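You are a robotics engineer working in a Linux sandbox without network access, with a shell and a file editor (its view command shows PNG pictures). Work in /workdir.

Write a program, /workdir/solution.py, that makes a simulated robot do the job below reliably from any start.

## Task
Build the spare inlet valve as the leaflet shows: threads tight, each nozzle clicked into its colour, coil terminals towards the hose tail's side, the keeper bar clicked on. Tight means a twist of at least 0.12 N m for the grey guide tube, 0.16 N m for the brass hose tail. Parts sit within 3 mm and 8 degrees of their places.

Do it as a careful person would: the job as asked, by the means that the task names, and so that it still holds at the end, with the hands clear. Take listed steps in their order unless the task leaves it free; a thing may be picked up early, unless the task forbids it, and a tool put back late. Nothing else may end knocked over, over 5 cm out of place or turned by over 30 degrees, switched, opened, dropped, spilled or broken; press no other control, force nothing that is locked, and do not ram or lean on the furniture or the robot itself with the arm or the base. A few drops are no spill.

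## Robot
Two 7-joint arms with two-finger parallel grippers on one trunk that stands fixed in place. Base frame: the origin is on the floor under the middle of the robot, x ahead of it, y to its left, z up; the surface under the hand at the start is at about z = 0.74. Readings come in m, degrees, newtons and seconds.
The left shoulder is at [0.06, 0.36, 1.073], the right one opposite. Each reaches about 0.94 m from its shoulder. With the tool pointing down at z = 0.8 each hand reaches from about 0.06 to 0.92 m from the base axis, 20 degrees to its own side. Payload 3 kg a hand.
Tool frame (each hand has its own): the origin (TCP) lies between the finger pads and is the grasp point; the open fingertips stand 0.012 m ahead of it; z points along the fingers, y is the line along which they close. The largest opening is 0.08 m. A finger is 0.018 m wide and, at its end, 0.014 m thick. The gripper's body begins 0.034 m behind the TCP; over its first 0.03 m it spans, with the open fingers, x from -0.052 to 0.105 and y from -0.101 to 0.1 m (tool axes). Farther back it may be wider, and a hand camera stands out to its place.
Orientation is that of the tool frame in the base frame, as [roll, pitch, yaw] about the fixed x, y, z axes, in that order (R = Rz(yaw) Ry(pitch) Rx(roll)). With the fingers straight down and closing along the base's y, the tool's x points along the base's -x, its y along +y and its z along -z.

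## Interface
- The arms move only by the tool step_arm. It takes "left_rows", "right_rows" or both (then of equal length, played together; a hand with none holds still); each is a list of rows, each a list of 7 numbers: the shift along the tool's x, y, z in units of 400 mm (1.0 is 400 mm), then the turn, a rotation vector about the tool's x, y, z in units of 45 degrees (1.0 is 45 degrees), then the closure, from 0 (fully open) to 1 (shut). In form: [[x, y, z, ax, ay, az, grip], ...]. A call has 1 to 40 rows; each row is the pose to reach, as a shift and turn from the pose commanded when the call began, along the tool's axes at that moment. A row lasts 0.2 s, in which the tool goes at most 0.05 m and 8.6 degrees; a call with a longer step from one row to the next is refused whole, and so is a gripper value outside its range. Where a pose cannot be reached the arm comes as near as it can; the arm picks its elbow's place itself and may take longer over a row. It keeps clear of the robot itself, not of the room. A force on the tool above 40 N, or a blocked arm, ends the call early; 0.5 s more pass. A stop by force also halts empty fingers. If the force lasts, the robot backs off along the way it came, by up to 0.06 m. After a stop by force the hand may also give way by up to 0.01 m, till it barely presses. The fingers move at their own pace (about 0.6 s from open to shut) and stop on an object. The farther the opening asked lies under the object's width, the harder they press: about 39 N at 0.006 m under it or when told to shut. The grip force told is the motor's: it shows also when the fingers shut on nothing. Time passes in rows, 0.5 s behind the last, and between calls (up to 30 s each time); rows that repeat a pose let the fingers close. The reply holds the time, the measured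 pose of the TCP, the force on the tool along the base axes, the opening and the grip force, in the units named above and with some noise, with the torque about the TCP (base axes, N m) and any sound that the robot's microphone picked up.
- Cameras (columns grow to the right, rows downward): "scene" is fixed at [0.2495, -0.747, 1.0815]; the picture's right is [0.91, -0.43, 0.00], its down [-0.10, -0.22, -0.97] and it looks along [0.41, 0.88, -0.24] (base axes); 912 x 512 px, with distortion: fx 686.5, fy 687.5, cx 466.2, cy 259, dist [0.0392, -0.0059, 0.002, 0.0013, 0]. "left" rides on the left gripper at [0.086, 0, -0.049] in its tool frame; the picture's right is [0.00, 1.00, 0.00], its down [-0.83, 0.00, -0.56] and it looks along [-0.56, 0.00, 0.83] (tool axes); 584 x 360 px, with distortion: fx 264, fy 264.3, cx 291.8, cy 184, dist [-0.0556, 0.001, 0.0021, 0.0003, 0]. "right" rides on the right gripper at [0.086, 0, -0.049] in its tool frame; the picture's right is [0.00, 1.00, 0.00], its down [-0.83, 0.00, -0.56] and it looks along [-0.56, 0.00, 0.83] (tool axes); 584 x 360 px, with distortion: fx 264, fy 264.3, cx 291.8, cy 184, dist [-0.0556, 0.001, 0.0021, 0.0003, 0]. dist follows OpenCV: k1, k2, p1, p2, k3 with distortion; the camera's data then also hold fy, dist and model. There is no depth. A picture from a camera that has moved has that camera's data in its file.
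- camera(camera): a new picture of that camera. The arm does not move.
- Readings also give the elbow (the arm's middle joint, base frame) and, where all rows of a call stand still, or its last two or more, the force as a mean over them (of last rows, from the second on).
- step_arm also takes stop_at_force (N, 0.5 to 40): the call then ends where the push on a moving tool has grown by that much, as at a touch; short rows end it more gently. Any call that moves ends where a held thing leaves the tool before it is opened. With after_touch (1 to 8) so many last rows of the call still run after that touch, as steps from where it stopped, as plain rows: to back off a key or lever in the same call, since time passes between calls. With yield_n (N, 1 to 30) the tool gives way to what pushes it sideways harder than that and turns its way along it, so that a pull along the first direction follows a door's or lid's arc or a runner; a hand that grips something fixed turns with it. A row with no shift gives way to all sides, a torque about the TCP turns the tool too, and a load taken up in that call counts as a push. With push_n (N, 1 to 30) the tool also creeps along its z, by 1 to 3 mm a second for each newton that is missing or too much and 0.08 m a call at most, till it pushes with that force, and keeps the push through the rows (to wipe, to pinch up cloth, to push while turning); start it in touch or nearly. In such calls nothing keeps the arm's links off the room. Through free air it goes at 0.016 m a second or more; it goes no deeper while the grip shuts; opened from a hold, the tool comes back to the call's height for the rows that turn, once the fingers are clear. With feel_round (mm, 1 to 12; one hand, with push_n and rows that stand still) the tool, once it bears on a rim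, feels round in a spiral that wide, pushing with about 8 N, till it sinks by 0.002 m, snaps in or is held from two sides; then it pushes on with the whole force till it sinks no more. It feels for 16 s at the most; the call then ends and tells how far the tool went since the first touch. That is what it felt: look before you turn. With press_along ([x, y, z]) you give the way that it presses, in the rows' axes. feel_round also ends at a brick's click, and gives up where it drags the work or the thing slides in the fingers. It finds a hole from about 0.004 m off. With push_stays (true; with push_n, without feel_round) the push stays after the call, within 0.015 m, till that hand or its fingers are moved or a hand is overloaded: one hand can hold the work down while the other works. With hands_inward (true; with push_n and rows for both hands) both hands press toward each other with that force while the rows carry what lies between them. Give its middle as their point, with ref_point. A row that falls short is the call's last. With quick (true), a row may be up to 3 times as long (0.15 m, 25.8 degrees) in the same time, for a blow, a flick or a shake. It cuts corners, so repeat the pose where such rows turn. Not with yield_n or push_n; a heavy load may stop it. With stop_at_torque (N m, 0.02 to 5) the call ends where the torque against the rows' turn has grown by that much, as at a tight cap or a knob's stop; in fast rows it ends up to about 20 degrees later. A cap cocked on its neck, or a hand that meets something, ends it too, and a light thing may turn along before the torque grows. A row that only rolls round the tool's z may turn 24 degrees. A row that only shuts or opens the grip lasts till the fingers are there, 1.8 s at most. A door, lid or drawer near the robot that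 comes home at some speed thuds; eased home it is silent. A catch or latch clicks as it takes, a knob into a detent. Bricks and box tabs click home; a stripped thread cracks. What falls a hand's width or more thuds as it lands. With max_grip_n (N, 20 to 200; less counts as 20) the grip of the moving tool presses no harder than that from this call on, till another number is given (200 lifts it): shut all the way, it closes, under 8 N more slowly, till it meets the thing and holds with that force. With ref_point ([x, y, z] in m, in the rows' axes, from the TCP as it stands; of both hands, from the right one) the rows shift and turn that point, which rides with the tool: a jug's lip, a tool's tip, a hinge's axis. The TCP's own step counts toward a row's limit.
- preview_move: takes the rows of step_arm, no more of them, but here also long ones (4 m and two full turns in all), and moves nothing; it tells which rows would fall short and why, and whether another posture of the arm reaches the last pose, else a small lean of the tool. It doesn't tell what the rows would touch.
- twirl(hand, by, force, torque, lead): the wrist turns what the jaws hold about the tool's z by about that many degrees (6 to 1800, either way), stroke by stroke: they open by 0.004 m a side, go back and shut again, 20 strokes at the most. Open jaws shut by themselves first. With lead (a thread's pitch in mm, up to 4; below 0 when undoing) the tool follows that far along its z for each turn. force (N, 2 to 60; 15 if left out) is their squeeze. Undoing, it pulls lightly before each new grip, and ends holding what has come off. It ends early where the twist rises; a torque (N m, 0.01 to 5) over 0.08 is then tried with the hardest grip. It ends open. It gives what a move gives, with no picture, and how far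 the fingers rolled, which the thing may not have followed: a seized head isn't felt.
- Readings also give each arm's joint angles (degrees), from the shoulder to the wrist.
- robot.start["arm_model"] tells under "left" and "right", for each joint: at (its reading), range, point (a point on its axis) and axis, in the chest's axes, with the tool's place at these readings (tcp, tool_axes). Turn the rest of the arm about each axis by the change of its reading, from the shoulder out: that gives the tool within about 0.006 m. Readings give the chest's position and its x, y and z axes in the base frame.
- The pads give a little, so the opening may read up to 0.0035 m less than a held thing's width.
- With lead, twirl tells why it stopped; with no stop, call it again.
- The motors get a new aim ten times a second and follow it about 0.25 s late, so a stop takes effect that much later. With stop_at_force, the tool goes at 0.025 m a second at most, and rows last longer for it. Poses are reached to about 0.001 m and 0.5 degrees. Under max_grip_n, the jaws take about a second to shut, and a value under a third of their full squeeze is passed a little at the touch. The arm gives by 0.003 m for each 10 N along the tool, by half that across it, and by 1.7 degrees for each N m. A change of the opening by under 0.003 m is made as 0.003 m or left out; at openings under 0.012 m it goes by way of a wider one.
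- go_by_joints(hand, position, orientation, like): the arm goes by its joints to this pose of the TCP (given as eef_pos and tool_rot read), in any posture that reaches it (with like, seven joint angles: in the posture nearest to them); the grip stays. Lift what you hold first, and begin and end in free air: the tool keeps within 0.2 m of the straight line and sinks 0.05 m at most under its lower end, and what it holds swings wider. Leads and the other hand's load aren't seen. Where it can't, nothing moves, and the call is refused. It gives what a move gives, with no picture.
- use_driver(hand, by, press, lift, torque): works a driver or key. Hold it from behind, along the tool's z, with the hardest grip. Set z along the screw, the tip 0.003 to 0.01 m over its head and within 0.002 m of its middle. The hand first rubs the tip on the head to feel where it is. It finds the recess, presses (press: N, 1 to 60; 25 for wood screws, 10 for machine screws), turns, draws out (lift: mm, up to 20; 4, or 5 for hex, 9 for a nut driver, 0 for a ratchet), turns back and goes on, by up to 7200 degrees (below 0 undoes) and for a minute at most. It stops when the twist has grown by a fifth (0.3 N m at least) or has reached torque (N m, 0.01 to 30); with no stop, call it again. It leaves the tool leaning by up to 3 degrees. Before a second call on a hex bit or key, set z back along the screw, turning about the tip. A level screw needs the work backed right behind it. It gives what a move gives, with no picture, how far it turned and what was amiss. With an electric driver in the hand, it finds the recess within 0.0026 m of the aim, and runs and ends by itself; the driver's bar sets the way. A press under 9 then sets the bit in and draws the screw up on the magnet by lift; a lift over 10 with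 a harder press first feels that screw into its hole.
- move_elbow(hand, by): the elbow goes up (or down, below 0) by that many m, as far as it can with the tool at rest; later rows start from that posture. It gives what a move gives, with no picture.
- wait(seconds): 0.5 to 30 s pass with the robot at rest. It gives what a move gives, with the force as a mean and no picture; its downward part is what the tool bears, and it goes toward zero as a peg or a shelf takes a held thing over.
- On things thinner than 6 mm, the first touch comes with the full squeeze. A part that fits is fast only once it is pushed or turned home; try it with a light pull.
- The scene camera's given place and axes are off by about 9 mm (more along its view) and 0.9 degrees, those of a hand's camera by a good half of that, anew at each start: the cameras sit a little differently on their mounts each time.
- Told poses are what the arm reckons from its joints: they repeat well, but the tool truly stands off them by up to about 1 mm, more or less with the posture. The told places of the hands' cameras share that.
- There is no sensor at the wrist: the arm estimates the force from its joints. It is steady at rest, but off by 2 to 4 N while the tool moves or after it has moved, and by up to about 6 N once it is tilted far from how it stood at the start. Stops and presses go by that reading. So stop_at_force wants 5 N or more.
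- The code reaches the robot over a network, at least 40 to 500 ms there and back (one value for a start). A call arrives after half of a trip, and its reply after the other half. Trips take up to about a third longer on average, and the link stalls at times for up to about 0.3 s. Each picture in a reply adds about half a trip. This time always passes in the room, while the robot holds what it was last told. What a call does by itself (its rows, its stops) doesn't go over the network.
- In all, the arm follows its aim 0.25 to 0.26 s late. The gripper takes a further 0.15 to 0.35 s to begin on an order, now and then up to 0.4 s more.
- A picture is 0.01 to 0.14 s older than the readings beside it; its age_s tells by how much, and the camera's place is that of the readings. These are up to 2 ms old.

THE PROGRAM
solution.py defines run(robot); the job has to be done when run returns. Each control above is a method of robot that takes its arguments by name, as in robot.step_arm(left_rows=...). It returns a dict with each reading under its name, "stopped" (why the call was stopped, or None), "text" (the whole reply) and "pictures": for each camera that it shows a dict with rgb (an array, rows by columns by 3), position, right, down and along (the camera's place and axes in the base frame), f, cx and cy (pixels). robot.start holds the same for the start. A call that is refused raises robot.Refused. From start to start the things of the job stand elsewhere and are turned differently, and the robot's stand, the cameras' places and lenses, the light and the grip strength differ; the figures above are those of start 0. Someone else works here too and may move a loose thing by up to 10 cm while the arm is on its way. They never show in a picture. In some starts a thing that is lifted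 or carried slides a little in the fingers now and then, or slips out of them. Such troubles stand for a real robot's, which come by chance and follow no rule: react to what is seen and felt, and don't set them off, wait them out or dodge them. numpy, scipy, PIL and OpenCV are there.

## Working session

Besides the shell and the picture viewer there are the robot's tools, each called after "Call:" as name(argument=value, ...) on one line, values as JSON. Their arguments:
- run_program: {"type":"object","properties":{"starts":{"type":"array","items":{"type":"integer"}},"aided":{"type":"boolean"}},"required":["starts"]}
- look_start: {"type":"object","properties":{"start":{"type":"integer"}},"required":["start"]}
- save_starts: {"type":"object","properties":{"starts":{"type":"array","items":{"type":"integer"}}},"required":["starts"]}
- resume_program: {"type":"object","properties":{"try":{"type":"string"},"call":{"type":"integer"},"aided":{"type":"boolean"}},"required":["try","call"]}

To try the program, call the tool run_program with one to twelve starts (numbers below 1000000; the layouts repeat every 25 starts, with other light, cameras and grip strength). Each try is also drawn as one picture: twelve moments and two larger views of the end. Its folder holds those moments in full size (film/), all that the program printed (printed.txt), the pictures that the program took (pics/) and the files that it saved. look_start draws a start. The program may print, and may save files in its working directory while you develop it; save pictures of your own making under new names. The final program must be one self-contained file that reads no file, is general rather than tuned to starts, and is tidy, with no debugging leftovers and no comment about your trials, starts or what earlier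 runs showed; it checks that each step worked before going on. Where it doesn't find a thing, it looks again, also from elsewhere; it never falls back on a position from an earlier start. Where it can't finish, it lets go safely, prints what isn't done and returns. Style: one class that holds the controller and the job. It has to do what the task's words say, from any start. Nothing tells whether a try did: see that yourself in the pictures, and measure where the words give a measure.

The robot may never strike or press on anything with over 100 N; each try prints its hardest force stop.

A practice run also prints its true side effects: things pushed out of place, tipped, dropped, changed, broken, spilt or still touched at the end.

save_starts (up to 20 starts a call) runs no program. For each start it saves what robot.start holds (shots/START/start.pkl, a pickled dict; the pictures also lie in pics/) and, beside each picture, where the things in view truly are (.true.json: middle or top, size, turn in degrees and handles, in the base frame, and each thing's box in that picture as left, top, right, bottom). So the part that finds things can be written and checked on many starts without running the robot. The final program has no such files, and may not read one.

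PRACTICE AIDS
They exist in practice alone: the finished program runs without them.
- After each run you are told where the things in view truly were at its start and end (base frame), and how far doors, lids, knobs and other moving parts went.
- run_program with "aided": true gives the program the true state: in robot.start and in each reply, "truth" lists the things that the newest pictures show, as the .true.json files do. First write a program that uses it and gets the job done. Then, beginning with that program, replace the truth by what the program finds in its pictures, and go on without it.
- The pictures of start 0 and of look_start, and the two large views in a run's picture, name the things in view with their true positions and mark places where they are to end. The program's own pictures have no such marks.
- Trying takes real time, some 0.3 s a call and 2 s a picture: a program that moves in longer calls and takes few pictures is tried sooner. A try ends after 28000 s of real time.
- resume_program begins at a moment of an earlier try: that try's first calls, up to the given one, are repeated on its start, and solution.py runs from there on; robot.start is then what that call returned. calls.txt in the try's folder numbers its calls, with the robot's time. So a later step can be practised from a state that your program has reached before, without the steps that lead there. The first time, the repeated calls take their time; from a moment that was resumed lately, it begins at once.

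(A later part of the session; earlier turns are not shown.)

```bash
cd /workdir; sed -n 390,760p dev/p3.py
```

```text
        return best

    def takes(self, pick):
        """The holds by which the other hand can take a part over by its top, cheapest first."""
        kind, hand, holds = pick.part.kind, OTHER[pick.hand], []
        giver = carry(pick.grasp, np.vstack([skin_of(fingers(pick.width + 4)), HAND_SKIN]))
        first = turn(Z, bearing(pick.grasp[:3, 1]) + 90)
        for grasp in grasps([kind.top], LEANS[:-2], first @ SPINS[np.r_[-6:7]])[0]:
            width, middle, _ = bite(kind, grasp)
            if (abs(middle) < 0.6 and gap_to(giver, HAND, grasp) > 6 and fits_part(kind, grasp, width)
                    and gap_to(giver, fingers(width + 10), grasp) > 1.9):
                meeting = shift(self.board[0, 3] - 90, 0, self.board[2, 3] + 70)
                meeting = meeting @ meeting_attitude(pick.hand, pick.grasp, grasp)
                cost = (pick.cost + strain(pick.hand, meeting @ pick.grasp) + strain(hand, meeting @ grasp)
                        + slant(grasp) / 8 + angle(grasp[:3, 1], -pick.grasp[:3, 1]) / 30)
                holds.append(Record(hand=hand, part=pick.part, grasp=grasp, width=width, slack=10, drag=0,
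                                    rough=False, cost=cost, giver=pick))
        return sorted(holds, key=lambda hold: hold.cost)

    def meeting(self, take):
        """The pose for a part, low and well within the table, in which one hand passes it to the other."""
        pick = take.giver
        giving = [pick.grasp @ shift(z=-back) for back in (0, RETREAT / 2, RETREAT)]
        taking = [take.grasp @ pose for pose in [np.eye(4), shift(z=-28), *PEEKS]]
        skin = np.vstack([take.part.kind.skin[::3]] + [carry(tool, gripper_skin(pick.width + 8)) for tool in giving]
                         + [carry(tool, gripper_skin(take.width + 20)) for tool in taking], dtype=np.float32)[::2]
        attitude = meeting_attitude(pick.hand, pick.grasp, take.grasp)
        poses = np.array([self.board @ shift(x, y) @ turn(X, tip) @ attitude for x in range(-120, 81, 20)
                          for y in range(-210, 211, 30) for tip in (-15, 0, 15)])
        poses[:, 2, 3] += lifts(self.heights(12), poses, skin)
        costs = risk(self.board, poses[:, :3, 3]) + norm(poses[:, :3, 3] - self.aim[pick.hand][:3, 3], axis=1) / 20
        for hand, tools in ((pick.hand, giving), (take.hand, taking)):
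            costs += 10 * sum(strain(hand, poses @ tool) for tool in tools)
        return poses[costs.argmin()]

    def route(self, part, seat):
        """The best hold on a part with the pose to bring it to: its seat, or else a better place. Or None."""
        upright = tilt_of(part.pose) < 45
        holds = self.picks(part)
        if not upright:
            holds = sorted((hold for pick in holds[:4] for hold in self.takes(pick)), key=lambda hold: hold.cost)
        routes = []
        if seat and (upright or part.kind is not COIL):
            routes.append(self.best_route(holds, self.seat_poses(seat), 0, seat))
        if part.kind not in NOZZLES and part.kind is not BAR:
            routes.append(self.best_route(holds, self.spare_poses(part, True), 12 + 20 * part.moves if upright else 6))
        if min((route.cost for route in routes), default=np.inf) > 16:
            routes.append(self.best_route(self.picks(part, rough=True), self.spare_poses(part, upright),
                                          12 + 20 * part.moves))
        return min(routes, key=lambda route: route.cost)

    # ------------------------------------------------------------ handling

    def close_on(self, hold):
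        self.grip(hold.hand, 0)
        width = self.width(hold.hand)
        if not max(3, 0 if hold.rough else hold.width - 4) < width < hold.width + 2.5:
            raise RuntimeError(f"the {hold.hand} hand missed the {hold.part.kind.name}")
        self.held[hold.hand], hold.width = hold, width

    def let_go(self, hand):
        self.held[hand] = None
        self.grip(hand, min(self.width(hand) + 8, 80))

    def reach_for(self, hold, pose):
        """Goes from near by to a grasp on a part in a pose, and closes the fingers."""
        goal = pose @ hold.grasp @ shift(y=hold.drag)
        self.opening[hold.hand] = hold.width + hold.slack
        self.move(hold.hand, goal @ shift(z=-28), pace=15)
        if self.feel(hold.hand, goal, force=8, pace=4) > 2.5:
            raise RuntimeError(f"the {hold.hand} hand met something on its way to the {hold.part.kind.name}")
        self.close_on(hold)

    def hand_over(self, take):
        pick, kind = take.giver, take.part.kind
        self.travel(pick.hand, self.meeting(take) @ pick.grasp)
        pose = self.tool(pick.hand) @ inv(pick.grasp)
        self.opening[take.hand] = take.width + take.slack + 10
        self.travel(take.hand, pose @ take.grasp @ PEEKS[2])
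        views = []
        for peek in PEEKS[:2]:
            self.move(take.hand, pose @ take.grasp @ peek, pace=30)
            views.append(self.look(take.hand))
        jaws = fingers(self.width(pick.hand)), self.tool(pick.hand)
        found, share = locate(kind, pose, views, [jaws], [range(-6, 7, 3), range(-3, 10, 3), (-10, 0, 10)],
                              [2, 1, 2, 4, 8, 4], jaws[1])
        if DBG: print("handover", pose[:3, 3], offset(inv(jaws[1]) @ pose, inv(jaws[1]) @ found), share, locate.support)
        if share < 0.35:
            raise RuntimeError(f"the {kind.name} has shifted in the {pick.hand} hand")
        self.reach_for(take, found)
        self.let_go(pick.hand)
        self.move(pick.hand, self.aim[pick.hand] @ shift(z=-RETREAT), pace=18)
        self.park(pick.hand)

    def set_down(self, hand, pose):
        hold = self.held[hand]
        self.travel(hand, shift(z=12) @ pose @ hold.grasp)
        self.feel(hand, shift(z=-5) @ pose @ hold.grasp)
        self.let_go(hand)
        hold.part.pose = pose
        hold.part.moves += 1

    def foot(self, hand):
        """How high the held part's foot is in the valve."""
        return (inv(self.body) @ self.tool(hand) @ inv(self.held[hand].grasp))[2, 3]

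    def touch(self, hand, seat):
        """Lowers the held part till it bears on something. Returns how far above its first rest in the seat that is."""
        self.feel(hand, shift(z=seat.home - 6 - self.foot(hand)) @ self.aim[hand])
        return self.foot(hand) - seat.rest

    def enter(self, hand, seat):
        """Lowers the held part into its seat, feeling for that if it bears on a rim. Returns whether it went in."""
        levels, down = [self.touch(hand, seat)], list(self.tool(hand)[:3, :3].T @ -Z)
        while levels[-1] > 2.2 and len(levels) < 4 and (len(levels) == 1 or levels[-2] - levels[-1] > 2):
            self.play({hand: [self.aim[hand]] * 3}, push_n=8, feel_round=4, press_along=down)
            levels.append(self.touch(hand, seat))
        if DBG: print("foot", np.array(levels))
        return seat.home - seat.rest - 4.5 < levels[-1] < (12 if levels[0] - levels[-1] > 3.5 else 4.5)

    def click(self, hand, seat):
        """Presses down harder and harder, holding the line, till the catch is heard or the part goes no deeper."""
        spot = self.tool(hand)[:3, 3]
        for _ in range(16):
            if self.clicked or self.push(hand) > 31 or self.foot(hand) < seat.home - 6:
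                break
            if self.play({hand: [shift(*0.7 * (spot - self.tool(hand)[:3, 3])[:2], -1.5) @ self.aim[hand]]}):
                break
        self.play({hand: glide(hand, self.aim[hand], self.tool(hand), 4)})
        if DBG: print("click", self.clicked, self.foot(hand) - seat.home)

    def caught(self, hand):
        """Whether the valve comes along with a light pull on the held part."""
        hold, start, before = self.held[hand], self.tool(hand), self.look(hand)
        self.feel(hand, shift(z=6) @ start, force=18)
        after, pull = self.look(hand), self.tool(hand)[2, 3] - start[2, 3]
        self.feel(hand, start, force=10)
        points = np.vstack([carry(self.body, BODY_SKIN)] + [
            carry(part.pose, part.kind.skin) for part in self.parts if part.seat and part is not hold.part])
        points = points[norm(points[:, :2] - start[:2, 3], axis=1) < 70]
        screens = sights_of([before], [(hold.part.kind.shape, start @ inv(hold.grasp)), *self.things(hold.part)])[0][1]
        rise = rise_of(points[in_sight(before, points, screens)], before, after)
        if DBG: print("caught", pull, rise)
        return pull < 3 or rise > 0.4 * pull

    def seat_held(self, hand, seat, pose):
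        """Brings the held part home from above its seat and lets go. If that fails, it is drawn out again."""
        part, self.clicked = self.held[hand].part, False
        try:
            home = self.enter(hand, seat)
            if home and part.kind.name in CLICKING:
                self.click(hand, seat)
                home = self.clicked
            if DBG and home and self.pulls: self.caught(hand)
            home = home or self.caught(hand)
        except RuntimeError:
            self.let_go(hand)
            raise
        if not home:
            part.seat = None
            self.move(hand, shift(z=seat.entry + 8 - self.foot(hand)) @ self.aim[hand], pace=5)
            raise RuntimeError(f"the {part.kind.name} did not go into its seat")
        part.pose, part.seat, seat.done = pose, seat, part.kind.name not in TIGHT
        self.let_go(hand)

    def reseat(self, part):
        """Grips a part that is in its seat but not home, sets it straight and brings it home."""
        pose = min(self.seat_poses(part.seat), key=lambda pose: norm(offset(pose, part.pose)))
        holds = [hold for hold in self.picks(part) if not hold.drag]
        if not holds:
            raise RuntimeError(f"the {part.kind.name} cannot be reached in its seat")
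        hold, hand = holds[0], holds[0].hand
        self.park(OTHER[hand])
        self.opening[hand] = hold.width + hold.slack
        self.travel(hand, part.pose @ hold.grasp @ shift(z=-40))
        self.reach_for(hold, part.pose)
        self.feel(hand, shift(z=part.pose[2, 3] - pose[2, 3]) @ pose @ hold.grasp, force=12)
        self.seat_held(hand, part.seat, pose)

    def strokes(self, hand, part):
        """The first grasp and the angle of the best strokes by which the hand can turn a part clockwise."""
        points, best = self.obstacles(part.pose[:3, 3], part), Record(cost=np.inf)
        for pitch in LEANS[:-2]:
            poses, costs = grasps([part.kind.top], [pitch], SPINS[::-1])
            width = bite(part.kind, poses[0])[0]
            costs += strain(hand, part.pose @ poses)
            costs += [np.isfinite(cost) and crowding(part.pose @ pose, width + 9, points, self.board)
                      for cost, pose in zip(costs, poses)]
            for start, count in itertools.product(range(24), range(4, 13)):
                cost = costs[np.arange(start, start + count + 1) % 24].mean() + abs(pitch) / 5 + 30 / count
                if cost < best.cost:
                    best = Record(cost=cost, hand=hand, grasp=poses[start], width=width, angle=15 * count)
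        return best

    def roll(self, hand, grasp, spins, opening):
        """Sets the fingers to an opening, then turns the hand clockwise about the axis of the part in the grasp."""
        self.opening[hand] = opening
        axis = self.aim[hand] @ (DOWN if slant(grasp) < 1 else inv(grasp))
        if stopped := self.play({hand: [axis @ turn(Z, -spin) @ inv(axis) @ self.aim[hand] for spin in spins]}):
            raise RuntimeError(f"the {hand} hand was stopped while screwing ({stopped})")

    def twist(self, hand, run):
        """Turns the part a little farther, and returns the twist that the wrist is rid of as the fingers open."""
        self.roll(hand, run.grasp, [0, 5, 8, 10, 11, 12], 0)
        loaded = self.reading[hand + "_torque"][2]
        self.grip(hand, run.width + 9)
        return loaded - self.reading[hand + "_torque"][2]

    def screw(self, part):
        """Runs a part down its thread, stroke by stroke, until it twice takes the twist that counts as tight."""
        run = min((self.strokes(hand, part) for hand in SIDE),
                  key=lambda run: run.cost + norm(self.aim[run.hand][:3, 3] - part.pose[:3, 3]) / 200)
        if np.isinf(run.cost):
            raise RuntimeError(f"there is no room to turn the {part.kind.name}")
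        hand, depth, proofs = run.hand, part.seat.rest - part.seat.home, 0
        if DBG: print("strokes", hand, run.angle, slant(run.grasp))
        self.park(OTHER[hand])
        self.opening[hand] = run.width + 9
        self.travel(hand, shift(z=depth) @ part.pose @ run.grasp)
        spins = np.linspace(0, run.angle, int(run.angle / (23 if slant(run.grasp) < 1 else 8)) + 2)
        for turned in range(run.angle, 2600, run.angle):
            self.roll(hand, run.grasp, spins, 0)
            if abs(self.width(hand) - run.width) > 4.5:
                part.seat = None
                raise RuntimeError(f"the {part.kind.name} is not in its seat")
            self.roll(hand, run.grasp, -spins, run.width + 9)
            left = depth - turned / 215
            start = shift(z=max(left, 0)) @ part.pose @ run.grasp
            self.move(hand, start, pace=10)
            if left < 0:
                twists = [self.twist(hand, run) for _ in range(3)]
                if DBG: print("twist", turned, np.array(twists))
                proofs += sum(twist >= TIGHT[part.kind.name] for twist in twists)
                if proofs >= 2:
                    part.seat.done = True
                    return
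                self.move(hand, start, pace=10)
        raise RuntimeError(f"the {part.kind.name} does not get tight")

    def choose(self, seats):
        """The route of the loose part that is easiest to fit next, and its seat."""
        options = [(part, seat) for seat in seats for part in self.parts if not part.seat and part.kind is seat.kind
                   and (seat is seats[0] or part.kind in NOZZLES)]
        if not options:
            raise RuntimeError(f"no {seats[0].kind.name} was found")
        best, goal = Record(cost=np.inf), None
        for part, seat in sorted(options, key=lambda option: tilt_of(option[0].pose) > 45):
            route = self.route(part, seat)
            if route.cost < best.cost:
                best, goal = route, seat
            if best.cost < 8:
                break
        if goal is None:
            raise RuntimeError(f"the {options[0][0].kind.name} cannot be reached")
        return best, goal

    def transfer(self, route, seat):
        """Looks at a route's part from close by, plans anew, and moves it into the seat or to a better place."""
        pick = route.hold.giver or route.hold
        part, hover = pick.part, pick.part.pose @ pick.grasp @ shift(0, pick.drag, -40)
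        self.misses.append(part.pose @ pick.grasp)
        self.park(OTHER[pick.hand])
        if self.twisted(pick.hand) > 42:
            self.park(pick.hand)
        self.opening[pick.hand] = min(pick.width + 24, 80)
        self.inspect(pick.hand, part, hover)
        self.misses.pop()
        route = self.route(part, seat)
        if np.isinf(route.cost):
            raise RuntimeError(f"the {part.kind.name} cannot be reached")
        pick = route.hold.giver or route.hold
        if DBG: print("route", part.kind.name, part.pose[:3, 3], tilt_of(part.pose), route.cost, pick.hand, "rough" * pick.rough, "handover" * bool(route.hold.giver), "seat" * bool(route.seat))
        self.park(OTHER[pick.hand])
        self.misses.append(part.pose @ pick.grasp)
        hover = part.pose @ pick.grasp @ shift(0, pick.drag, -40)
        if norm(offset(self.aim[pick.hand], hover)) > 15:
            self.opening[pick.hand] = pick.width + pick.slack
            self.travel(pick.hand, hover)
        self.reach_for(pick, part.pose)
        if route.hold.giver:
            self.hand_over(route.hold)
        self.misses.pop()
        hand = route.hold.hand
        if route.seat:
            self.travel(hand, shift(z=seat.entry - seat.home) @ route.pose @ route.hold.grasp)
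            self.seat_held(hand, seat, route.pose)
        else:
            self.set_down(hand, route.pose)

    def advance(self, seats):
        """Does the next thing towards filling the seats."""
        if not any(part.seat is seat for part in self.parts for seat in seats):
            self.transfer(*self.choose(seats))
        for part in self.parts:
            if part.seat and not part.seat.done:
                if part.kind.name in TIGHT:
                    self.screw(part)
                else:
                    self.reseat(part)

    def make_room(self):
        """Fetches the parts from behind the valve that a hand reaches only by leaning over it, while it is low."""
        for part in self.parts:
            middle = middle_of(part.kind, part.pose)
            x, y, _ = carry(inv(self.body), middle)
            if (not part.seat and part.kind is not STRAINER and part.kind is not TAIL and x > 60 and abs(y) < 130
                    and all(np.isinf(strain(hand, shift(*middle) @ DOWN)) for hand in SIDE)):
                route = self.route(part, None)
                if np.isfinite(route.cost):
                    self.transfer(route, None)

    def clear_hands(self):
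        """Takes both hands out of the way. A part that is still held is put down on the mat first."""
        for hand, hold in self.held.items():
            if hold and (self.width(hand) < 2.5 or self.held[OTHER[hand]] and not hold.giver):
                self.held[hand] = None
            elif hold:
                hold.rough = True
        for hand in sorted(SIDE, key=lambda hand: bool(self.held[hand])):
            if hold := self.held[hand]:
                poses = self.spare_poses(hold.part, bool(hold.giver) or tilt_of(hold.part.pose) < 45)
                pose = self.setting(hold, poses, self.obstacles(poses[0][:3, 3], hold.part))[1]
                try:
                    self.set_down(hand, poses[0] if pose is None else pose)
                except RuntimeError:
                    self.held[hand] = None
                    self.feel(hand, shift(z=-100) @ self.aim[hand])
                    self.let_go(hand)
            elif self.opening[hand] == 0:
                self.let_go(hand)
            if self.aim[hand][2, 3] < 900:
                self.feel(hand, self.aim[hand] @ shift(z=-35), force=20, pace=5)
            if self.leaflet is not None:
                self.park(hand)

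    def assemble(self):
        """Takes the leaflet's steps in their order, and looks at each before the next."""
        self.make_room()
        for step in self.steps:
            for _ in range(24):
                if seats := [seat for seat in step if not seat.done]:
                    self.advance(seats)
                elif not all(seat.checked for seat in step):
                    self.review(step)
            if not all(seat.checked for seat in step):
                raise RuntimeError(f"a {step[0].kind.name} could not be brought to its seat")

    def build(self):
        """Does the job. After a mishap it clears the hands, looks at everything again and goes on."""
        for attempt in range(16):
            try:
                if attempt:
                    self.clear_hands()
                if not self.steps:
                    self.survey()
                elif attempt:
                    self.measure_body()
                    self.take_stock(self.sweep())
                self.assemble()
                break
            except (RuntimeError, ValueError, cv2.error, self.robot.Refused) as mishap:
                print(f"Mishap: {mishap}.")
                if DBG: self.mishap()
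        with contextlib.suppress(RuntimeError, self.robot.Refused):
            self.clear_hands()
        left = Counter(seat.kind.name for step in self.steps for seat in step if not seat.checked or seat.faults > 2)
        print(f"Not done: {dict(left) or 'all of it'}." if left or not self.steps else "The valve is built.")


def run(robot):
    ValveBuilder(robot).build()
```

```bash
cd /workdir; cat dev/lg.sh dev/c.sh dev/lm.sh; cat dev/rec.py; cat dev/wrap.py
```

```text
#!/bin/bash
# lg.sh RUN [pattern] : non-call lines of the log (plus calls that match pattern), compacted
f=$(ls -d /workdir/runs/$1*|head -1)/log.txt
grep -E "^[^#0-9]${2:+|$2}" $f | sed -E "s/stopped in row [0-9]+ \((left|right) hand\): //g; s/the force on the tool changed[^[]*/force /; s/; the commanded pose is now the measured one//g; s/, 'force .*//; s/\['force .*//; s/ real [0-9]+ cpu [0-9]+//; s/=== advance/=/; s/([0-9]\.[0-9])[0-9]([] ])/\1\2/g; s/-0\. /0 /g; s/([0-9])\. /\1 /g; s/ +/ /g; s/\[ /[/g; s/ \]/]/g" | cut -c1-${W:-190} | awk '/^(=|#|Mis|review|The|end|halt)/{printf "\n%s",$0;next}{printf " | %s",$0}END{print ""}'
#!/bin/bash
sed -n "/^#$2 /,/^#$3 /p" /workdir/runs/$1/log.txt | grep '^#' | sed -E "s/stopped in row ([0-9]+) \((left|right) hand\): the force on the tool changed[^[]*/r\1 /; s/'stop_at_force': //; s/\['force .*//; s/[a-z_]+>([a-z_]+>[a-z_]+)/\1/" | cut -c1-${4:-125}
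#!/bin/bash
# lm.sh RUN : only the steps that ended in a mishap or needed a second try
W=400 /workdir/dev/lg.sh $1 | sed -E 's/ \| (loose|twist|strokes) [^|]*//g; s/np.float32//g' | awk '{l[NR]=$0} END{for(i=1;i<=NR;i++) if(l[i]~/^Mis|^end|^The|^Not|Traceback/||l[i+1]~/^Mis/||gsub(/in hand/,"in hand",l[i])>1) print l[i]}' | cut -c1-${C:-520}
import sys,glob,pickle,re,os,time
sys.path.insert(0,'/workdir/dev')
import build, wrap, numpy as np, cv2
S=wrap.load_sol()
def rdir(run): return glob.glob(f'/workdir/runs/{run}*' if '_' not in run else f'/workdir/runs/{run}')[0]
def rec(run,n): return pickle.load(open(f'{rdir(run)}/rec/{n}.pkl','rb'))[2]
def states(run): return sorted(int(re.search(r'state(\d+)',f)[1]) for f in glob.glob(rdir(run)+'/rec/state*'))
def builder(run,n):
    m=max([s for s in states(run) if s<=n] or states(run)[:1]); st=wrap.undump(S,f'{rdir(run)}/rec/state{m}.pkl')
    b=S.ValveBuilder.__new__(S.ValveBuilder); vars(b).update(st['vars']); return b
def view(run,n,b):
    r=rec(run,n); m=n
    while 't' not in rec(run,m): m-=1
    b.reading=rec(run,m); h=next(iter(r['pictures']))
    b.robot=S.Record(camera=lambda camera:r); v=b.look(h); v.truth=r.get('truth'); return v
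def calls(run,pat): return [int(m[1]) for m in re.finditer(r'^#(\d+) .*'+pat,open(rdir(run)+'/log.txt').read(),re.M)]
def draw(v,things,centre=None,half=70,zoom=3):
    im=np.clip(v.rgb*220/v.white.max(),0,255).astype(np.uint8)[...,::-1]; im=cv2.resize(im,None,fx=zoom,fy=zoom,interpolation=cv2.INTER_CUBIC)
    for k,(shape,pose) in enumerate(things):
        e=S.carry(S.inv(pose),S.eye_of(v)[:3,3]); p,_=S.outline(shape,e); p=p[~S.screened(shape,e,p)]
        for x,y in (S.project(v,S.carry(pose,p))+.5)*zoom-.5:
            if abs(x)+abs(y)<1e5: cv2.circle(im,(int(x),int(y)),1,[(0,0,255),(0,255,0),(0,255,255),(255,0,255)][k%4],-1)
    if centre is not None:
        c=S.project(v,centre)*zoom; im=cv2.getRectSubPix(im,(2*half*zoom,2*half*zoom),tuple(map(float,c)))
    return im
def sheet(ims,cols,name='a'):
    ims=list(ims)
    while len(ims)%cols: ims.append(ims[0]*0)
    cv2.imwrite(f'/workdir/tmp/{name}.png',np.vstack([np.hstack(ims[i:i+cols]) for i in range(0,len(ims),cols)]))
"dev wrapper: logs calls, records replies, pickles states. cfg.json: {state: path, stop: n transfers, until: step index}"
import sys, os, json, pickle, time, builtins, traceback, io, shutil
sys.path.insert(0,'/workdir/dev')
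import numpy as np, cv2
cv2.setNumThreads(1)
np.set_printoptions(precision=2,suppress=True,linewidth=200)
def load_sol(path='/workdir/dev/sol.py'):
    import types
    S=types.ModuleType('sol'); sys.modules['sol']=S
    exec(compile(open(path).read(),path,'exec'),S.__dict__); return S
def consts(S):
    c={k.name:k for k in S.KINDS}; c.update({'s'+k.name:k.shape for k in S.KINDS}); c.update(BODY=S.BODY,LEAFLET=S.LEAFLET); return c
def dump(S,obj,path):
    ids={id(v):k for k,v in consts(S).items()}
    with open(path,'wb') as f:
        p=pickle.Pickler(f); p.persistent_id=lambda o: ids.get(id(o)); p.dump(obj)
def undump(S,path):
    u=pickle.Unpickler(open(path,'rb')); u.persistent_load=consts(S).__getitem__; return u.load()
SK=('robot','advance','survey','mishap','make_room')
class Halt(BaseException): pass
SKIP=('stops so far','stopped in','left_','right_','chest','t:','left joints','right joints')
class Proxy:
    def __init__(s,robot,n,log):
        s.robot,s.start,s.n,s.log,s.Refused=robot,robot.start,n,log,robot.Refused; s.truth=robot.start.get('truth'); s.t=0
        os.makedirs('rec',exist_ok=True); pickle.dump(dict(robot.start),open('rec/start.pkl','wb'))
    def __getattr__(s,name):
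        def call(**kw):
            who='>'.join([f.name for f in traceback.extract_stack() if f.filename.endswith('sol.py') and f.name not in('play','build','advance','run','<listcomp>')][-3:])
            try: r=getattr(s.robot,name)(**kw)
            except Exception as e:
                s.log(f'REFUSED {name} {who} {e}'); raise
            s.n+=1; s.truth=r.get('truth') or s.truth; s.t=r.get('t',s.t)
            pickle.dump((name,kw,dict(r)),open(f'rec/{s.n}.pkl','wb'))
            if name=='camera': s.log(f'#{s.n} {who} cam {kw["camera"]}'); return r
            hs=[h for h in('left','right') if h+'_rows' in kw or kw.get('hand')==h]
            o={k:v for k,v in kw.items() if not k.endswith('_rows') and k not in('hand','press_along')}
            f=lambda v,m=1,d=1:','.join(f'{x*m:.{d}f}' for x in v)
            t=f'#{s.n} t{r["t"]:.0f} {who}'+''.join(f' {h[0].upper()}[{len(kw.get(h+"_rows",[]))}] {f(r[h+"_eef_pos"],1000)} F{f(r[h+"_contact_force"],1,0)} Tz{r[h+"_torque"][2]:.2f} w{r[h+"_gripper_width"]*1000:.1f}/{r[h+"_finger_force"]:.0f}' for h in hs)
            ex=[l for l in r['text'].split('\n') if l and not l.startswith(SKIP)]
            s.log(t+(f' {o}' if o else '')+(f' STOP {r["stopped"]}' if r['stopped'] else '')+(f' {ex}' if ex else ''))
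            return r
        return call
def run(robot):
    cfg=json.load(open('/workdir/dev/cfg.json'))
    open('sol.py','w').write(''.join(open(f'/workdir/dev/p{k}.py').read() for k in (1,2,3)))
    S=load_sol(os.path.abspath('sol.py')); S.DBG=1
    fh=open('log.txt','w')
    def log(*a):
        builtins.print(*[round(float(x),2) if isinstance(x,(float,np.floating)) else x for x in a],file=fh,flush=True)
    S.print=log
    st=undump(S,cfg['state']) if cfg.get('state') and robot.start['t']>0 else None
    px=Proxy(robot,st['n'] if st else 0,log)
    if st:
        b=S.ValveBuilder.__new__(S.ValveBuilder); vars(b).update(st['vars']); b.robot=px
        if cfg.get('patch'): exec(cfg['patch'],dict(S=S,b=b,np=np))
    else: b=S.ValveBuilder(px)
    b.pulls=any(os.getcwd().endswith(f'start{k}') for k in cfg.get('pulls',[])); b.clicked=False
    adv=b.advance; count=[0]; t0=time.time()
    def advance(*a,**k):
        dump(S,dict(n=px.n,vars={k:v for k,v in vars(b).items() if k not in SK}),f'rec/state{px.n}.pkl')
        if count[0]>=cfg.get('stop',999) or a[0][0].kind.name==cfg.get('until'): raise Halt
        count[0]+=1; log(f'=== advance {a[0][0].kind.name} state{px.n} real {time.time()-t0:.0f} cpu {time.process_time():.0f}')
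        return adv(*a,**k)
    b.advance=advance; nm=[0]; mr=b.make_room
    def make_room():
        dump(S,dict(n=px.n,vars={k:v for k,v in vars(b).items() if k not in SK}),f'rec/state{px.n}.pkl'); log(f'=== room state{px.n}'); mr()
    b.make_room=make_room
    def mishap():
        nm[0]+=1; dump(S,dict(n=px.n,vars={k:v for k,v in vars(b).items() if k not in SK}),f'rec/state{px.n}.pkl'); log(f'MISHAP at {px.n}', '' if sys.exc_info()[0] is RuntimeError else traceback.format_exc().replace('\n',' ')[-300:])
        if nm[0]>=cfg.get('mishaps',5): raise Halt
    b.mishap=mishap
    if cfg.get('order') and not st:
        sv=b.survey
        def survey(): sv(); b.steps=[b.steps[k] for k in cfg['order']]
        b.survey=survey
    try:
        if cfg.get('probe'): exec(open(cfg['probe']).read(),dict(S=S,b=b,np=np,log=log,print=log,px=px))
        else: b.build()
    except Halt: log('halt')
    except Exception: log(traceback.format_exc()); print(traceback.format_exc()[-300:])
    log('end',px.n,px.t,time.time()-t0); import resource; print('mishaps',nm[0],'done',sum(s.done for q in b.steps for s in q),'real',round(time.time()-t0),'MB',resource.getrusage(0).ru_maxrss//1024)
```

```bash
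cd /workdir; ls runs | tail -30; for r in runs/017_* runs/016_*; do echo == $r; grep -A3 -E "^foot" $r/log.txt | grep -B1 -E "^click" | tr '\n' ' ' | sed 's/ -- /\n/g'; echo; done
```

```text
008_start8
008_start9
009_start2
010_start2
011_start0
011_start2
012_start0
013_start0
014_start0
014_start1
014_start2
014_start3
015_start0
015_start1
015_start2
015_start3
015_start4
015_start6
016_start10
016_start11
016_start5
016_start7
016_start8
016_start9
017_start26
017_start28
017_start30
017_start35
017_start8
017_start9
== runs/017_start26

== runs/017_start28

== runs/017_start30

== runs/017_start35

== runs/017_start8

== runs/017_start9

== runs/016_start10

== runs/016_start11

== runs/016_start5

== runs/016_start7

== runs/016_start8

== runs/016_start9
```

```bash
cd /workdir; for r in runs/017_*; do echo == $r; grep -vE "^#" $r/log.txt | grep -E "^(foot|click|caught|=== advance .*(nozzle|bar))" | awk '/^===/{printf "\n";next}{printf "%s | ",$0}' | grep click | sed 's/foot \[[^]]*\] | \(caught[^|]*| \)\?\(foot\)/\2/g' | cut -c1-140; done; grep -n "yellow" runs/017_start9/log.txt | head
```

```text
== runs/017_start26
foot [-0.46] | click True -1.26 | caught 4.7 4.0 | 
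foot [-0.36] | click True -0.46 | caught 4.4 3.5 | 
foot [-0.23] | click True -0.92 | caught 0.4 0.5 | 
foot [0.77] | click True 0.28 | caught 2.3 2.0 | foot [0.44] | caught 5.6 0.0 | foot [-0.05] | caught 5.4 0.0 | 
foot [-0.36] | click True -0.06 | caught 0.1 0.0 | 
== runs/017_start28
foot [0.85] | click True 0.15 | caught 4.2 3.5 | 
foot [0.55] | click True 0.15 | caught 4.8 4.5 | 
foot [-0.55] | click True -0.85 | caught 4.8 4.5 | 
foot [0.96] | click True 0.36 | caught 2.2 2.0 | foot [0.06] | caught 5.9 0.5 | foot [1.15] | caught 5.9 0.0 | 
foot [0.55] | click True 0.75 | caught 0.0 0.0 | 
== runs/017_start30
foot [-0.] | click True -0.6 | 
foot [0.51] | click True 0.21 | 
foot [0.4] | click True 0.1 | 
foot [1.43] | click True -0.46 | foot [0.21] | foot [0.2] | 
foot [0.1] | click True 0.4 | 
== runs/017_start35
foot [-0.5] | click True -0.3 | 
foot [0.2] | click True -0.3 | 
foot [0.5] | click True 1.3 | 
foot [-0.3] | click True -0.7 | foot [0.5] | foot [0.3] | 
foot [-0.1] | click True 0.2 | 
== runs/017_start8
== runs/017_start9
foot [-0.07] | click True -0.37 | 
foot [0.43] | click True 0.23 | 
foot [ 2.53 -1.97] | click False 1.64 | caught 3.2 3.0 | 
foot [-1.17] | click True -0.77 | foot [0.93] | foot [0.61] | 
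foot [0.53] | click True 0.73 | 
50:8 1.34 [ 532. -332.  749.] ('yellow nozzle', '0.88 0.51')
480:=== advance yellow nozzle state371 real 1190 cpu 73
520:=== advance yellow nozzle state405 real 1282 cpu 78
528:route yellow nozzle [ 524.35 -341.87  747.84] 92.32 9.93 right  handover seat
```

```bash
cd /workdir; sed -n 520,600p runs/017_start9/log.txt | sed -E "s/stopped in row ([0-9]+) \((left|right) hand\): the force on the tool changed[^[]*/r\1 /; s/'stop_at_force': //; s/\['force .*//; s/[a-z_]+>([a-z_]+>[a-z_]+)/\1/" | cut -c1-260
```

```text
=== advance yellow nozzle state405 real 1282 cpu 78
#406 t1001 travel>follow L[22] 479.5,469.8,959.5 F2,1,-0 Tz-0.11 w20.6/0
#407 t1004 transfer>park L[0] 480.4,469.8,959.8 F0,0,-0 Tz0.04 w20.6/0 {'position': [np.float64(0.48), np.float64(0.47), np.float64(0.96)], 'orientation': [180, 0, 180], 'like': [-15, -10, 0, 148, 0, 42, -15]}
#408 t1007 travel>follow R[12] 531.7,-332.4,809.7 F-1,-0,1 Tz-0.06 w31.0/0
#409 inspect>look cam right
#410 t1012 travel>follow R[17] 523.3,-342.2,793.2 F0,0,2 Tz0.04 w31.0/0
#411 inspect>look cam right
inspect 0.97 0.46 [ 0.29  0.05 -0.03  0.06 -0.05  0.  ] []
route yellow nozzle [ 524.35 -341.87  747.84] 92.32 9.93 right  handover seat
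#412 t1014 move>follow R[2] 521.3,-345.7,781.0 F0,1,1 Tz-0.02 w17.1/0
#413 t1017 reach_for>feel R[8] 521.0,-346.0,752.7 F-1,0,2 Tz-0.08 w17.1/0 {8}
#414 t1018 close_on>grip R[1] 520.9,-346.0,752.6 F-1,0,2 Tz-0.08 w5.8/35
#415 t1027 travel>follow R[40] 771.7,-103.6,817.0 F-2,0,-1 Tz-0.22 w5.8/35
#416 t1031 travel>follow R[15] 769.0,13.0,825.1 F-1,-2,-1 Tz-0.29 w5.8/35
#417 t1036 travel>follow L[19] 809.1,122.6,882.2 F-2,-1,3 Tz0.06 w33.6/0
#418 t1037 move>follow L[3] 809.0,82.6,859.2 F-3,0,1 Tz0.07 w33.6/0
#419 hand_over>look cam left
#420 t1039 move>follow L[4] 729.4,83.2,859.4 F-2,-2,-0 Tz-0.14 w33.6/0
#421 hand_over>look cam left
handover [769.01  19.83 823.46] [ 0.06  0.48  0.83  0.13 -2.26 -0.86] 0.94 0.49
#422 t1042 move>follow L[4] 767.2,62.7,849.0 F-4,-0,1 Tz0.16 w23.8/0
#423 t1044 reach_for>feel L[7] 768.5,40.1,834.2 F-3,0,0 Tz0.15 w23.8/0 {8}
#424 t1045 close_on>grip L[1] 768.3,39.3,834.4 F-3,0,-1 Tz0.09 w12.8/35
#425 t1047 let_go>grip R[1] 768.8,13.2,824.9 F-2,-0,-1 Tz-0.18 w13.9/0
#426 t1048 move>follow R[5] 768.2,-23.0,885.2 F-2,0,-2 Tz-0.28 w13.9/0
#427 t1053 travel>follow R[21] 480.4,-470.3,960.4 F0,0,1 Tz-0.08 w13.9/0
#428 t1058 travel>follow L[20] 668.8,-13.3,818.2 F-1,-1,-1 Tz-0.10 w12.8/35
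#429 t1060 touch>feel L[13] 668.6,-13.6,806.7 F-1,-3,-1 Tz0.01 w12.8/35 {6} STOP r8 
#430 t1070 seat_held>enter L[3] 670.6,-14.7,802.2 F-1,1,0 Tz-0.09 w12.8/35 {'push_n': 8, 'feel_round': 4} STOP stopped in row 3 (left hand): it sank and bears again, or is held from two sides; the commanded pose is now the measured one ['the left tool went sin
#431 t1071 touch>feel L[5] 670.6,-14.6,802.2 F-1,1,0 Tz-0.07 w12.8/35 {6} STOP r3 
foot [ 2.53 -1.97]
#432 t1072 seat_held>click L[1] 670.6,-14.6,802.2 F-2,1,3 Tz-0.08 w12.8/36
#433 t1073 seat_held>click L[1] 670.6,-14.6,802.2 F-3,2,6 Tz-0.08 w12.8/35
#434 t1074 seat_held>click L[1] 670.6,-14.7,802.2 F-4,2,8 Tz-0.08 w12.8/35
#435 t1074 seat_held>click L[1] 670.6,-14.7,802.2 F-6,4,12 Tz-0.08 w12.8/35
#436 t1075 seat_held>click L[1] 670.7,-14.7,802.2 F-7,4,14 Tz-0.08 w12.8/35
#437 t1076 seat_held>click L[1] 670.7,-14.7,802.1 F-8,5,18 Tz-0.09 w12.8/35
#438 t1077 seat_held>click L[1] 670.9,-14.7,802.0 F-9,5,19 Tz-0.10 w12.8/35
#439 t1078 seat_held>click L[1] 671.0,-14.7,801.9 F-7,5,22 Tz-0.10 w12.8/35
#440 t1079 seat_held>click L[1] 671.1,-14.7,801.8 F-8,6,24 Tz-0.10 w12.8/35
#441 t1080 seat_held>click L[1] 671.4,-14.7,801.5 F-7,5,25 Tz-0.15 w12.8/35
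#442 t1081 seat_held>click L[1] 671.5,-14.7,801.1 F-5,5,26 Tz-0.16 w12.8/35
#443 t1082 seat_held>click L[1] 671.4,-14.6,800.6 F-6,6,29 Tz-0.17 w12.8/35
#444 t1083 seat_held>click L[1] 671.4,-14.6,800.4 F-5,7,31 Tz-0.17 w12.8/35
#445 t1084 seat_held>click L[5] 671.4,-14.6,800.3 F-2,1,4 Tz-0.13 w12.8/35
click False 1.64
#446 caught>look cam left
#447 t1086 caught>feel L[3] 671.7,-14.5,803.5 F2,-1,-5 Tz-0.17 w12.8/35 {18}
#448 caught>look cam left
#449 t1088 caught>feel L[2] 671.5,-15.2,802.2 F0,2,-1 Tz-0.15 w12.8/35 {10}
caught 3.2 3.0
#450 t1089 let_go>grip L[1] 671.6,-15.2,802.2 F-1,1,-1 Tz-0.24 w20.9/0
=== advance blue nozzle state450 real 1444 cpu 87
#451 t1099 travel>follow L[21] 478.9,469.5,961.0 F-1,-0,-2 Tz-0.14 w20.9/0
#452 t1101 transfer>park L[0] 480.5,470.4,960.1 F-2,1,-1 Tz-0.03 w20.9/0 {'position': [np.float64(0.48), np.float64(0.47), np.float64(0.96)], 'orientation': [180, 0, 180], 'like': [-15, -10, 0, 148, 0, 42, -15]}
#453 t1105 travel>follow R[13] 695.2,-326.4,821.1 F-1,-1,2 Tz0.00 w44.9/0
#454 inspect>look cam right
#455 t1109 travel>follow R[16] 692.6,-334.2,804.2 F-1,-1,1 Tz-0.01 w44.9/0
#456 inspect>look cam right
inspect 0.97 0.62 [-0.16 -0.12  0.79  2.49  2.34  2.19] []
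route blue nozzle [ 682.71 -324.44  758.74] 92.01 17.81 right rough  
#457 t1116 move>follow R[2] 692.5,-334.2,791.7 F-1,1,2 Tz0.08 w31.0/0
#458 t1118 reach_for>feel R[7] 693.0,-334.3,763.9 F0,0,3 Tz0.04 w31.0/0 {8}
#459 t1119 close_on>grip R[1] 692.9,-334.3,764.0 F0,0,2 Tz0.02 w19.7/35
#460 t1128 travel>follow R[40] 586.0,68.9,788.7 F-1,-1,0 Tz-0.04 w19.7/35
#461 t1130 travel>follow R[6] 576.9,103.1,776.2 F-0,-1,1 Tz-0.01 w19.7/35
#462 t1132 set_down>feel R[9] 576.9,102.6,763.8 F-1,-1,1 Tz0.03 w19.7/35 {6} STOP r9 
#463 t1133 let_go>grip R[1] 576.9,102.7,763.8 F-1,-1,1 Tz0.04 w27.5/0
=== advance blue nozzle state463 real 1488 cpu 98
#464 t1140 travel>follow R[24] 481.6,-471.3,957.5 F-1,1,1 Tz0.01 w27.5/0
#465 t1141 travel>follow R[1] 480.2,-469.5,959.5 F-1,-0,0 Tz-0.11 w27.5/0
#466 t1146 travel>follow R[23] 574.1,110.2,822.1 F-2,0,1 Tz-0.01 w31.6/0
#467 inspect>look cam right
#468 t1150 travel>follow R[16] 566.2,101.4,807.3 F-1,1,2 Tz0.02 w31.6/0
#469 inspect>look cam right
inspect 0.99 0.44 [ 0.45 -0.13 -1.09  0.07 -0.26 -0.18] []
route blue nozzle [563.31 103.89 758.65] 91.75 4.0 right  handover seat
#470 t1153 move>follow R[2] 565.3,101.4,794.6 F-0,0,2 Tz-0.04 w17.7/0
#471 t1156 reach_for>feel R[8] 561.9,102.6,766.5 F-1,1,2 Tz0.01 w17.7/0 {8}
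#472 t1157 close_on>grip R[1] 561.8,102.7,766.5 F-1,1,2 Tz0.01 w5.5/35
#473 t1163 travel>follow R[27] 767.7,13.1,824.2 F-1,-1,-0 Tz-0.12 w5.5/36
```

```bash
cd /workdir; cat > tmp/clk.py <<'E'
import re,glob
for r in sorted(glob.glob('runs/01[3-7]_*')):
    L=open(r+'/log.txt').read().split('\n'); out=[]
    for i,l in enumerate(L):
        if l.startswith('#') and re.search('snap|click\W*\]|heard',l) and 'heard' in l:
            p=[x for x in L[i-3:i] if x.startswith('#')]
            f=lambda x:(re.search(r' F(\S+)',x) or [0,''])[1]
            w=re.search(r' w(\S+)',l)
            out.append(f"{f(p[-1]) if p else ''}>{f(l)}({re.search(r'heard: *([a-z ]+)',l)[1][:5]},{w[1] if w else ''})")
    print(r[5:],' '.join(out))
E
python3 tmp/clk.py
```

```text
013_start0 -2,2,15>-3,3,13(snap,12.8/38) -3,1,14>-2,0,11(snap,12.5/39) -2,-0,19>-1,-0,16(snap,12.8/39)
014_start0 
014_start1 
014_start2 
014_start3 
015_start0 -3,2,13>-3,2,13(snap,12.8/39) -1,2,20>2,1,17(snap,12.8/39) -2,-7,16>-2,-5,12(snap,12.8/40) -3,-2,18>1,-0,14(snap,12.5/39) -0,-2,12>-2,-3,13(snap,21.2/39)
015_start1 
015_start2 -5,4,13>-5,4,14(snap,12.8/32) -3,1,14>-3,1,14(snap,12.6/32) -4,4,16>-3,4,16(snap,12.6/31) -4,3,18>-4,3,16(snap,12.6/32) -2,0,14>1,-1,15(snap,21.1/32)
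015_start3 -2,5,24>2,2,20(snap,12.6/35) -3,3,19>-2,3,19(snap,12.6/35) 1,-2,-3>0,-1,2(snap,12.6/35)
015_start4 
015_start6 -6,-0,18>-7,2,15(snap,12.7/44) 5,-6,6>-0,-2,1(thud,13.5/0)
016_start10 
016_start11 -4,1,16>-4,0,15(snap,12.7/32) -5,5,21>-2,5,19(snap,12.7/32) -6,-1,18>-5,-0,16(snap,12.7/32) -3,-2,17>-2,-1,15(snap,12.7/32) -2,-0,14>-5,1,17(snap,21.1/32)
016_start5 
016_start7 -1,3,17>-0,2,17(snap,12.5/43) -4,3,14>-2,1,13(snap,12.5/43) -6,4,18>-4,1,17(snap,12.5/43) -6,3,19>-4,4,16(snap,12.5/43) -3,-3,15>-6,-6,18(snap,21.1/43)
016_start8 -1,-0,0>-0,0,2(thud,6.6/36) -0,0,2>-1,0,-0(thud,14.8/0)
016_start9 -2,5,20>-2,4,18(snap,12.8/35) -4,4,14>-4,5,15(snap,12.8/35)
017_start26 -3,1,14>-4,1,14(snap,12.6/37) -2,-0,16>1,2,15(snap,12.6/37) -2,3,18>0,3,19(snap,12.6/37) 2,-4,18>2,-3,16(snap,12.6/38) -5,0,14>-3,-1,15(snap,21.2/37)
017_start28 -5,2,19>-4,1,17(snap,12.4/44) -5,2,15>-4,2,15(snap,12.7/44) -4,2,16>-6,3,17(snap,12.7/44) -2,-5,14>-0,-5,15(snap,12.4/44) -2,-2,17>-5,-4,18(snap,21.1/44)
017_start30 -5,-0,19>-5,1,18(snap,13.0/31) -5,4,17>-4,4,15(snap,13.0/32) -4,0,17>-4,0,18(snap,12.6/31) -3,-1,24>0,-1,21(snap,12.6/31) -3,-0,17>-4,2,18(snap,21.1/31)
017_start35 -7,0,18>-5,0,15(snap,12.7/45) -7,3,16>-5,2,17(snap,12.7/45) -5,1,16>-4,1,14(snap,12.6/46) -2,-3,16>-2,-3,15(snap,12.5/45) -2,1,12>-4,3,14(snap,21.0/45)
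017_start8 0,1,2>0,-1,0(thud,6.6/36) 0,-1,0>0,-1,0(thud,14.8/0)
017_start9 -4,2,17>-4,2,14(snap,12.5/35) -4,1,14>-4,2,15(snap,12.8/35) -5,2,18>-4,1,15(snap,12.8/35) -0,-1,13>0,-2,14(snap,21.2/35)/workdir/tmp/clk.py:5: SyntaxWarning: invalid escape sequence '\W'
  if l.startswith('#') and re.search('snap|click\W*\]|heard',l) and 'heard' in l:
```

```bash
cd /workdir; n=$(grep -n "heard: snap" runs/015_start3/log.txt | tail -1 | cut -d: -f1); sed -n "$((n-32)),$((n+3))p" runs/015_start3/log.txt | sed -E "s/stopped in row ([0-9]+) \((left|right) hand\): the force on the tool changed[^[]*/r\1 /; s/'stop_at_force': //; s/\['force .*(heard[^']*).*/\1/; s/\['force .*//; s/[a-z_]+>([a-z_]+>[a-z_]+)/\1/" | cut -c1-170; grep -n "L\[3\]" runs/017_start9/log.txt | grep feel_round | cut -c 200-600
```

```text
#576 t1223 move>follow L[4] 716.9,3.7,872.7 F-0,1,2 Tz0.05 w13.6/0
#577 t1228 travel>follow L[19] 480.7,470.0,961.2 F1,1,4 Tz-0.03 w13.6/0
#578 t1230 hand_over>park L[0] 480.4,470.0,959.6 F1,3,4 Tz0.18 w13.6/0 {'position': [np.float64(0.48), np.float64(0.47), np.float64(0.96)], 'orientation': [180, 0, 180], 
#579 t1235 travel>follow R[22] 617.0,83.7,818.3 F0,-1,1 Tz0.11 w12.8/35
#580 look_at_held>look cam right
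in hand [-0.26  0.03 -0.66  0.03  1.11 -0.  ] 0.99 0.36
#581 t1236 move>follow R[2] 617.0,83.6,818.4 F0,-1,1 Tz0.10 w12.8/35
#582 t1239 insert>feel R[12] 618.4,83.8,803.2 F0,-3,1 Tz0.32 w12.6/35 {6} STOP r11 
foot 30.13 31
#583 t1240 insert>click R[1] 618.1,83.7,803.2 F2,-2,2 Tz0.31 w12.6/35
#584 t1241 insert>click R[1] 618.2,83.8,803.2 F-1,-4,6 Tz0.31 w12.6/35
#585 t1242 insert>click R[1] 618.2,83.8,803.1 F-2,-5,8 Tz0.31 w12.6/35
#586 t1242 insert>click R[1] 618.2,83.8,802.9 F-2,-5,9 Tz0.32 w12.6/35
#587 t1243 insert>click R[1] 618.0,83.8,802.3 F-4,-4,12 Tz0.21 w12.6/35
#588 t1244 insert>click R[1] 618.0,83.8,802.2 F-4,-4,14 Tz0.21 w12.6/35
#589 t1245 insert>click R[1] 618.5,83.7,800.9 F-4,-4,16 Tz0.18 w12.6/35
#590 t1246 insert>click R[1] 618.8,83.8,800.5 F-6,-7,18 Tz0.18 w12.5/35
#591 t1246 insert>click R[1] 618.7,83.9,800.0 F-4,-6,19 Tz0.16 w12.5/34
#592 t1247 insert>click R[1] 618.7,83.9,799.7 F-5,-7,21 Tz0.13 w12.5/36
#593 t1248 insert>click R[1] 619.0,84.1,797.4 F-5,-7,20 Tz0.22 w12.5/35
#594 t1249 insert>click R[1] 619.0,84.1,797.3 F-3,-3,22 Tz0.18 w12.5/35
#595 t1250 insert>click R[1] 619.0,84.1,797.3 F-4,-4,24 Tz0.19 w12.5/35
#596 t1250 insert>click R[1] 619.0,84.1,797.3 F-2,-3,27 Tz0.19 w12.5/35
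#597 t1251 insert>click R[1] 619.0,84.1,797.2 F-3,-4,29 Tz0.19 w12.5/35
#598 t1252 insert>click R[1] 619.0,84.1,797.2 F-1,-4,32 Tz0.20 w12.5/35
#599 t1254 insert>click R[5] 618.7,84.0,797.4 F1,1,3 Tz0.15 w12.5/35
#600 t1255 move>follow R[6] 618.0,83.2,816.2 F1,-4,-4 Tz0.08 w12.6/35
#601 look_at_held>look cam right
in hand [-0.21 -0.02 -1.35 -0.01 -0.48  0.  ] 0.82 0.38
#602 t1257 move>follow R[2] 617.5,82.9,815.9 F0,-4,-3 Tz0.06 w12.6/35
#603 t1258 insert>feel R[12] 617.0,83.2,814.5 F1,-2,-3 Tz0.12 w12.6/35 {6} STOP r4 
foot 42.79 31
#604 t1265 insert>feel_round R[3] 615.6,82.7,810.3 F0,-1,2 Tz-0.06 w12.6/35 {'push_n': 8, 'feel_round': 4} STOP stopped in row 3 (right hand): it sank and bears again, or
#605 t1266 insert>feel R[9] 615.4,82.8,810.0 F0,-0,-1 Tz0.05 w12.6/35 {6} STOP r3 
foot 38.29 31
#606 t1268 move>follow R[3] 616.0,82.6,815.2 F-1,-2,-3 Tz0.17 w12.6/35
es; the commanded pose is now the measured one ['the left tool went since the first touch: [-0.001, 0.0002, -0.0075]']
sides; the commanded pose is now the measured one ['the left tool went since the first touch: [0.0018, -0.0009, -0.0025]']
```

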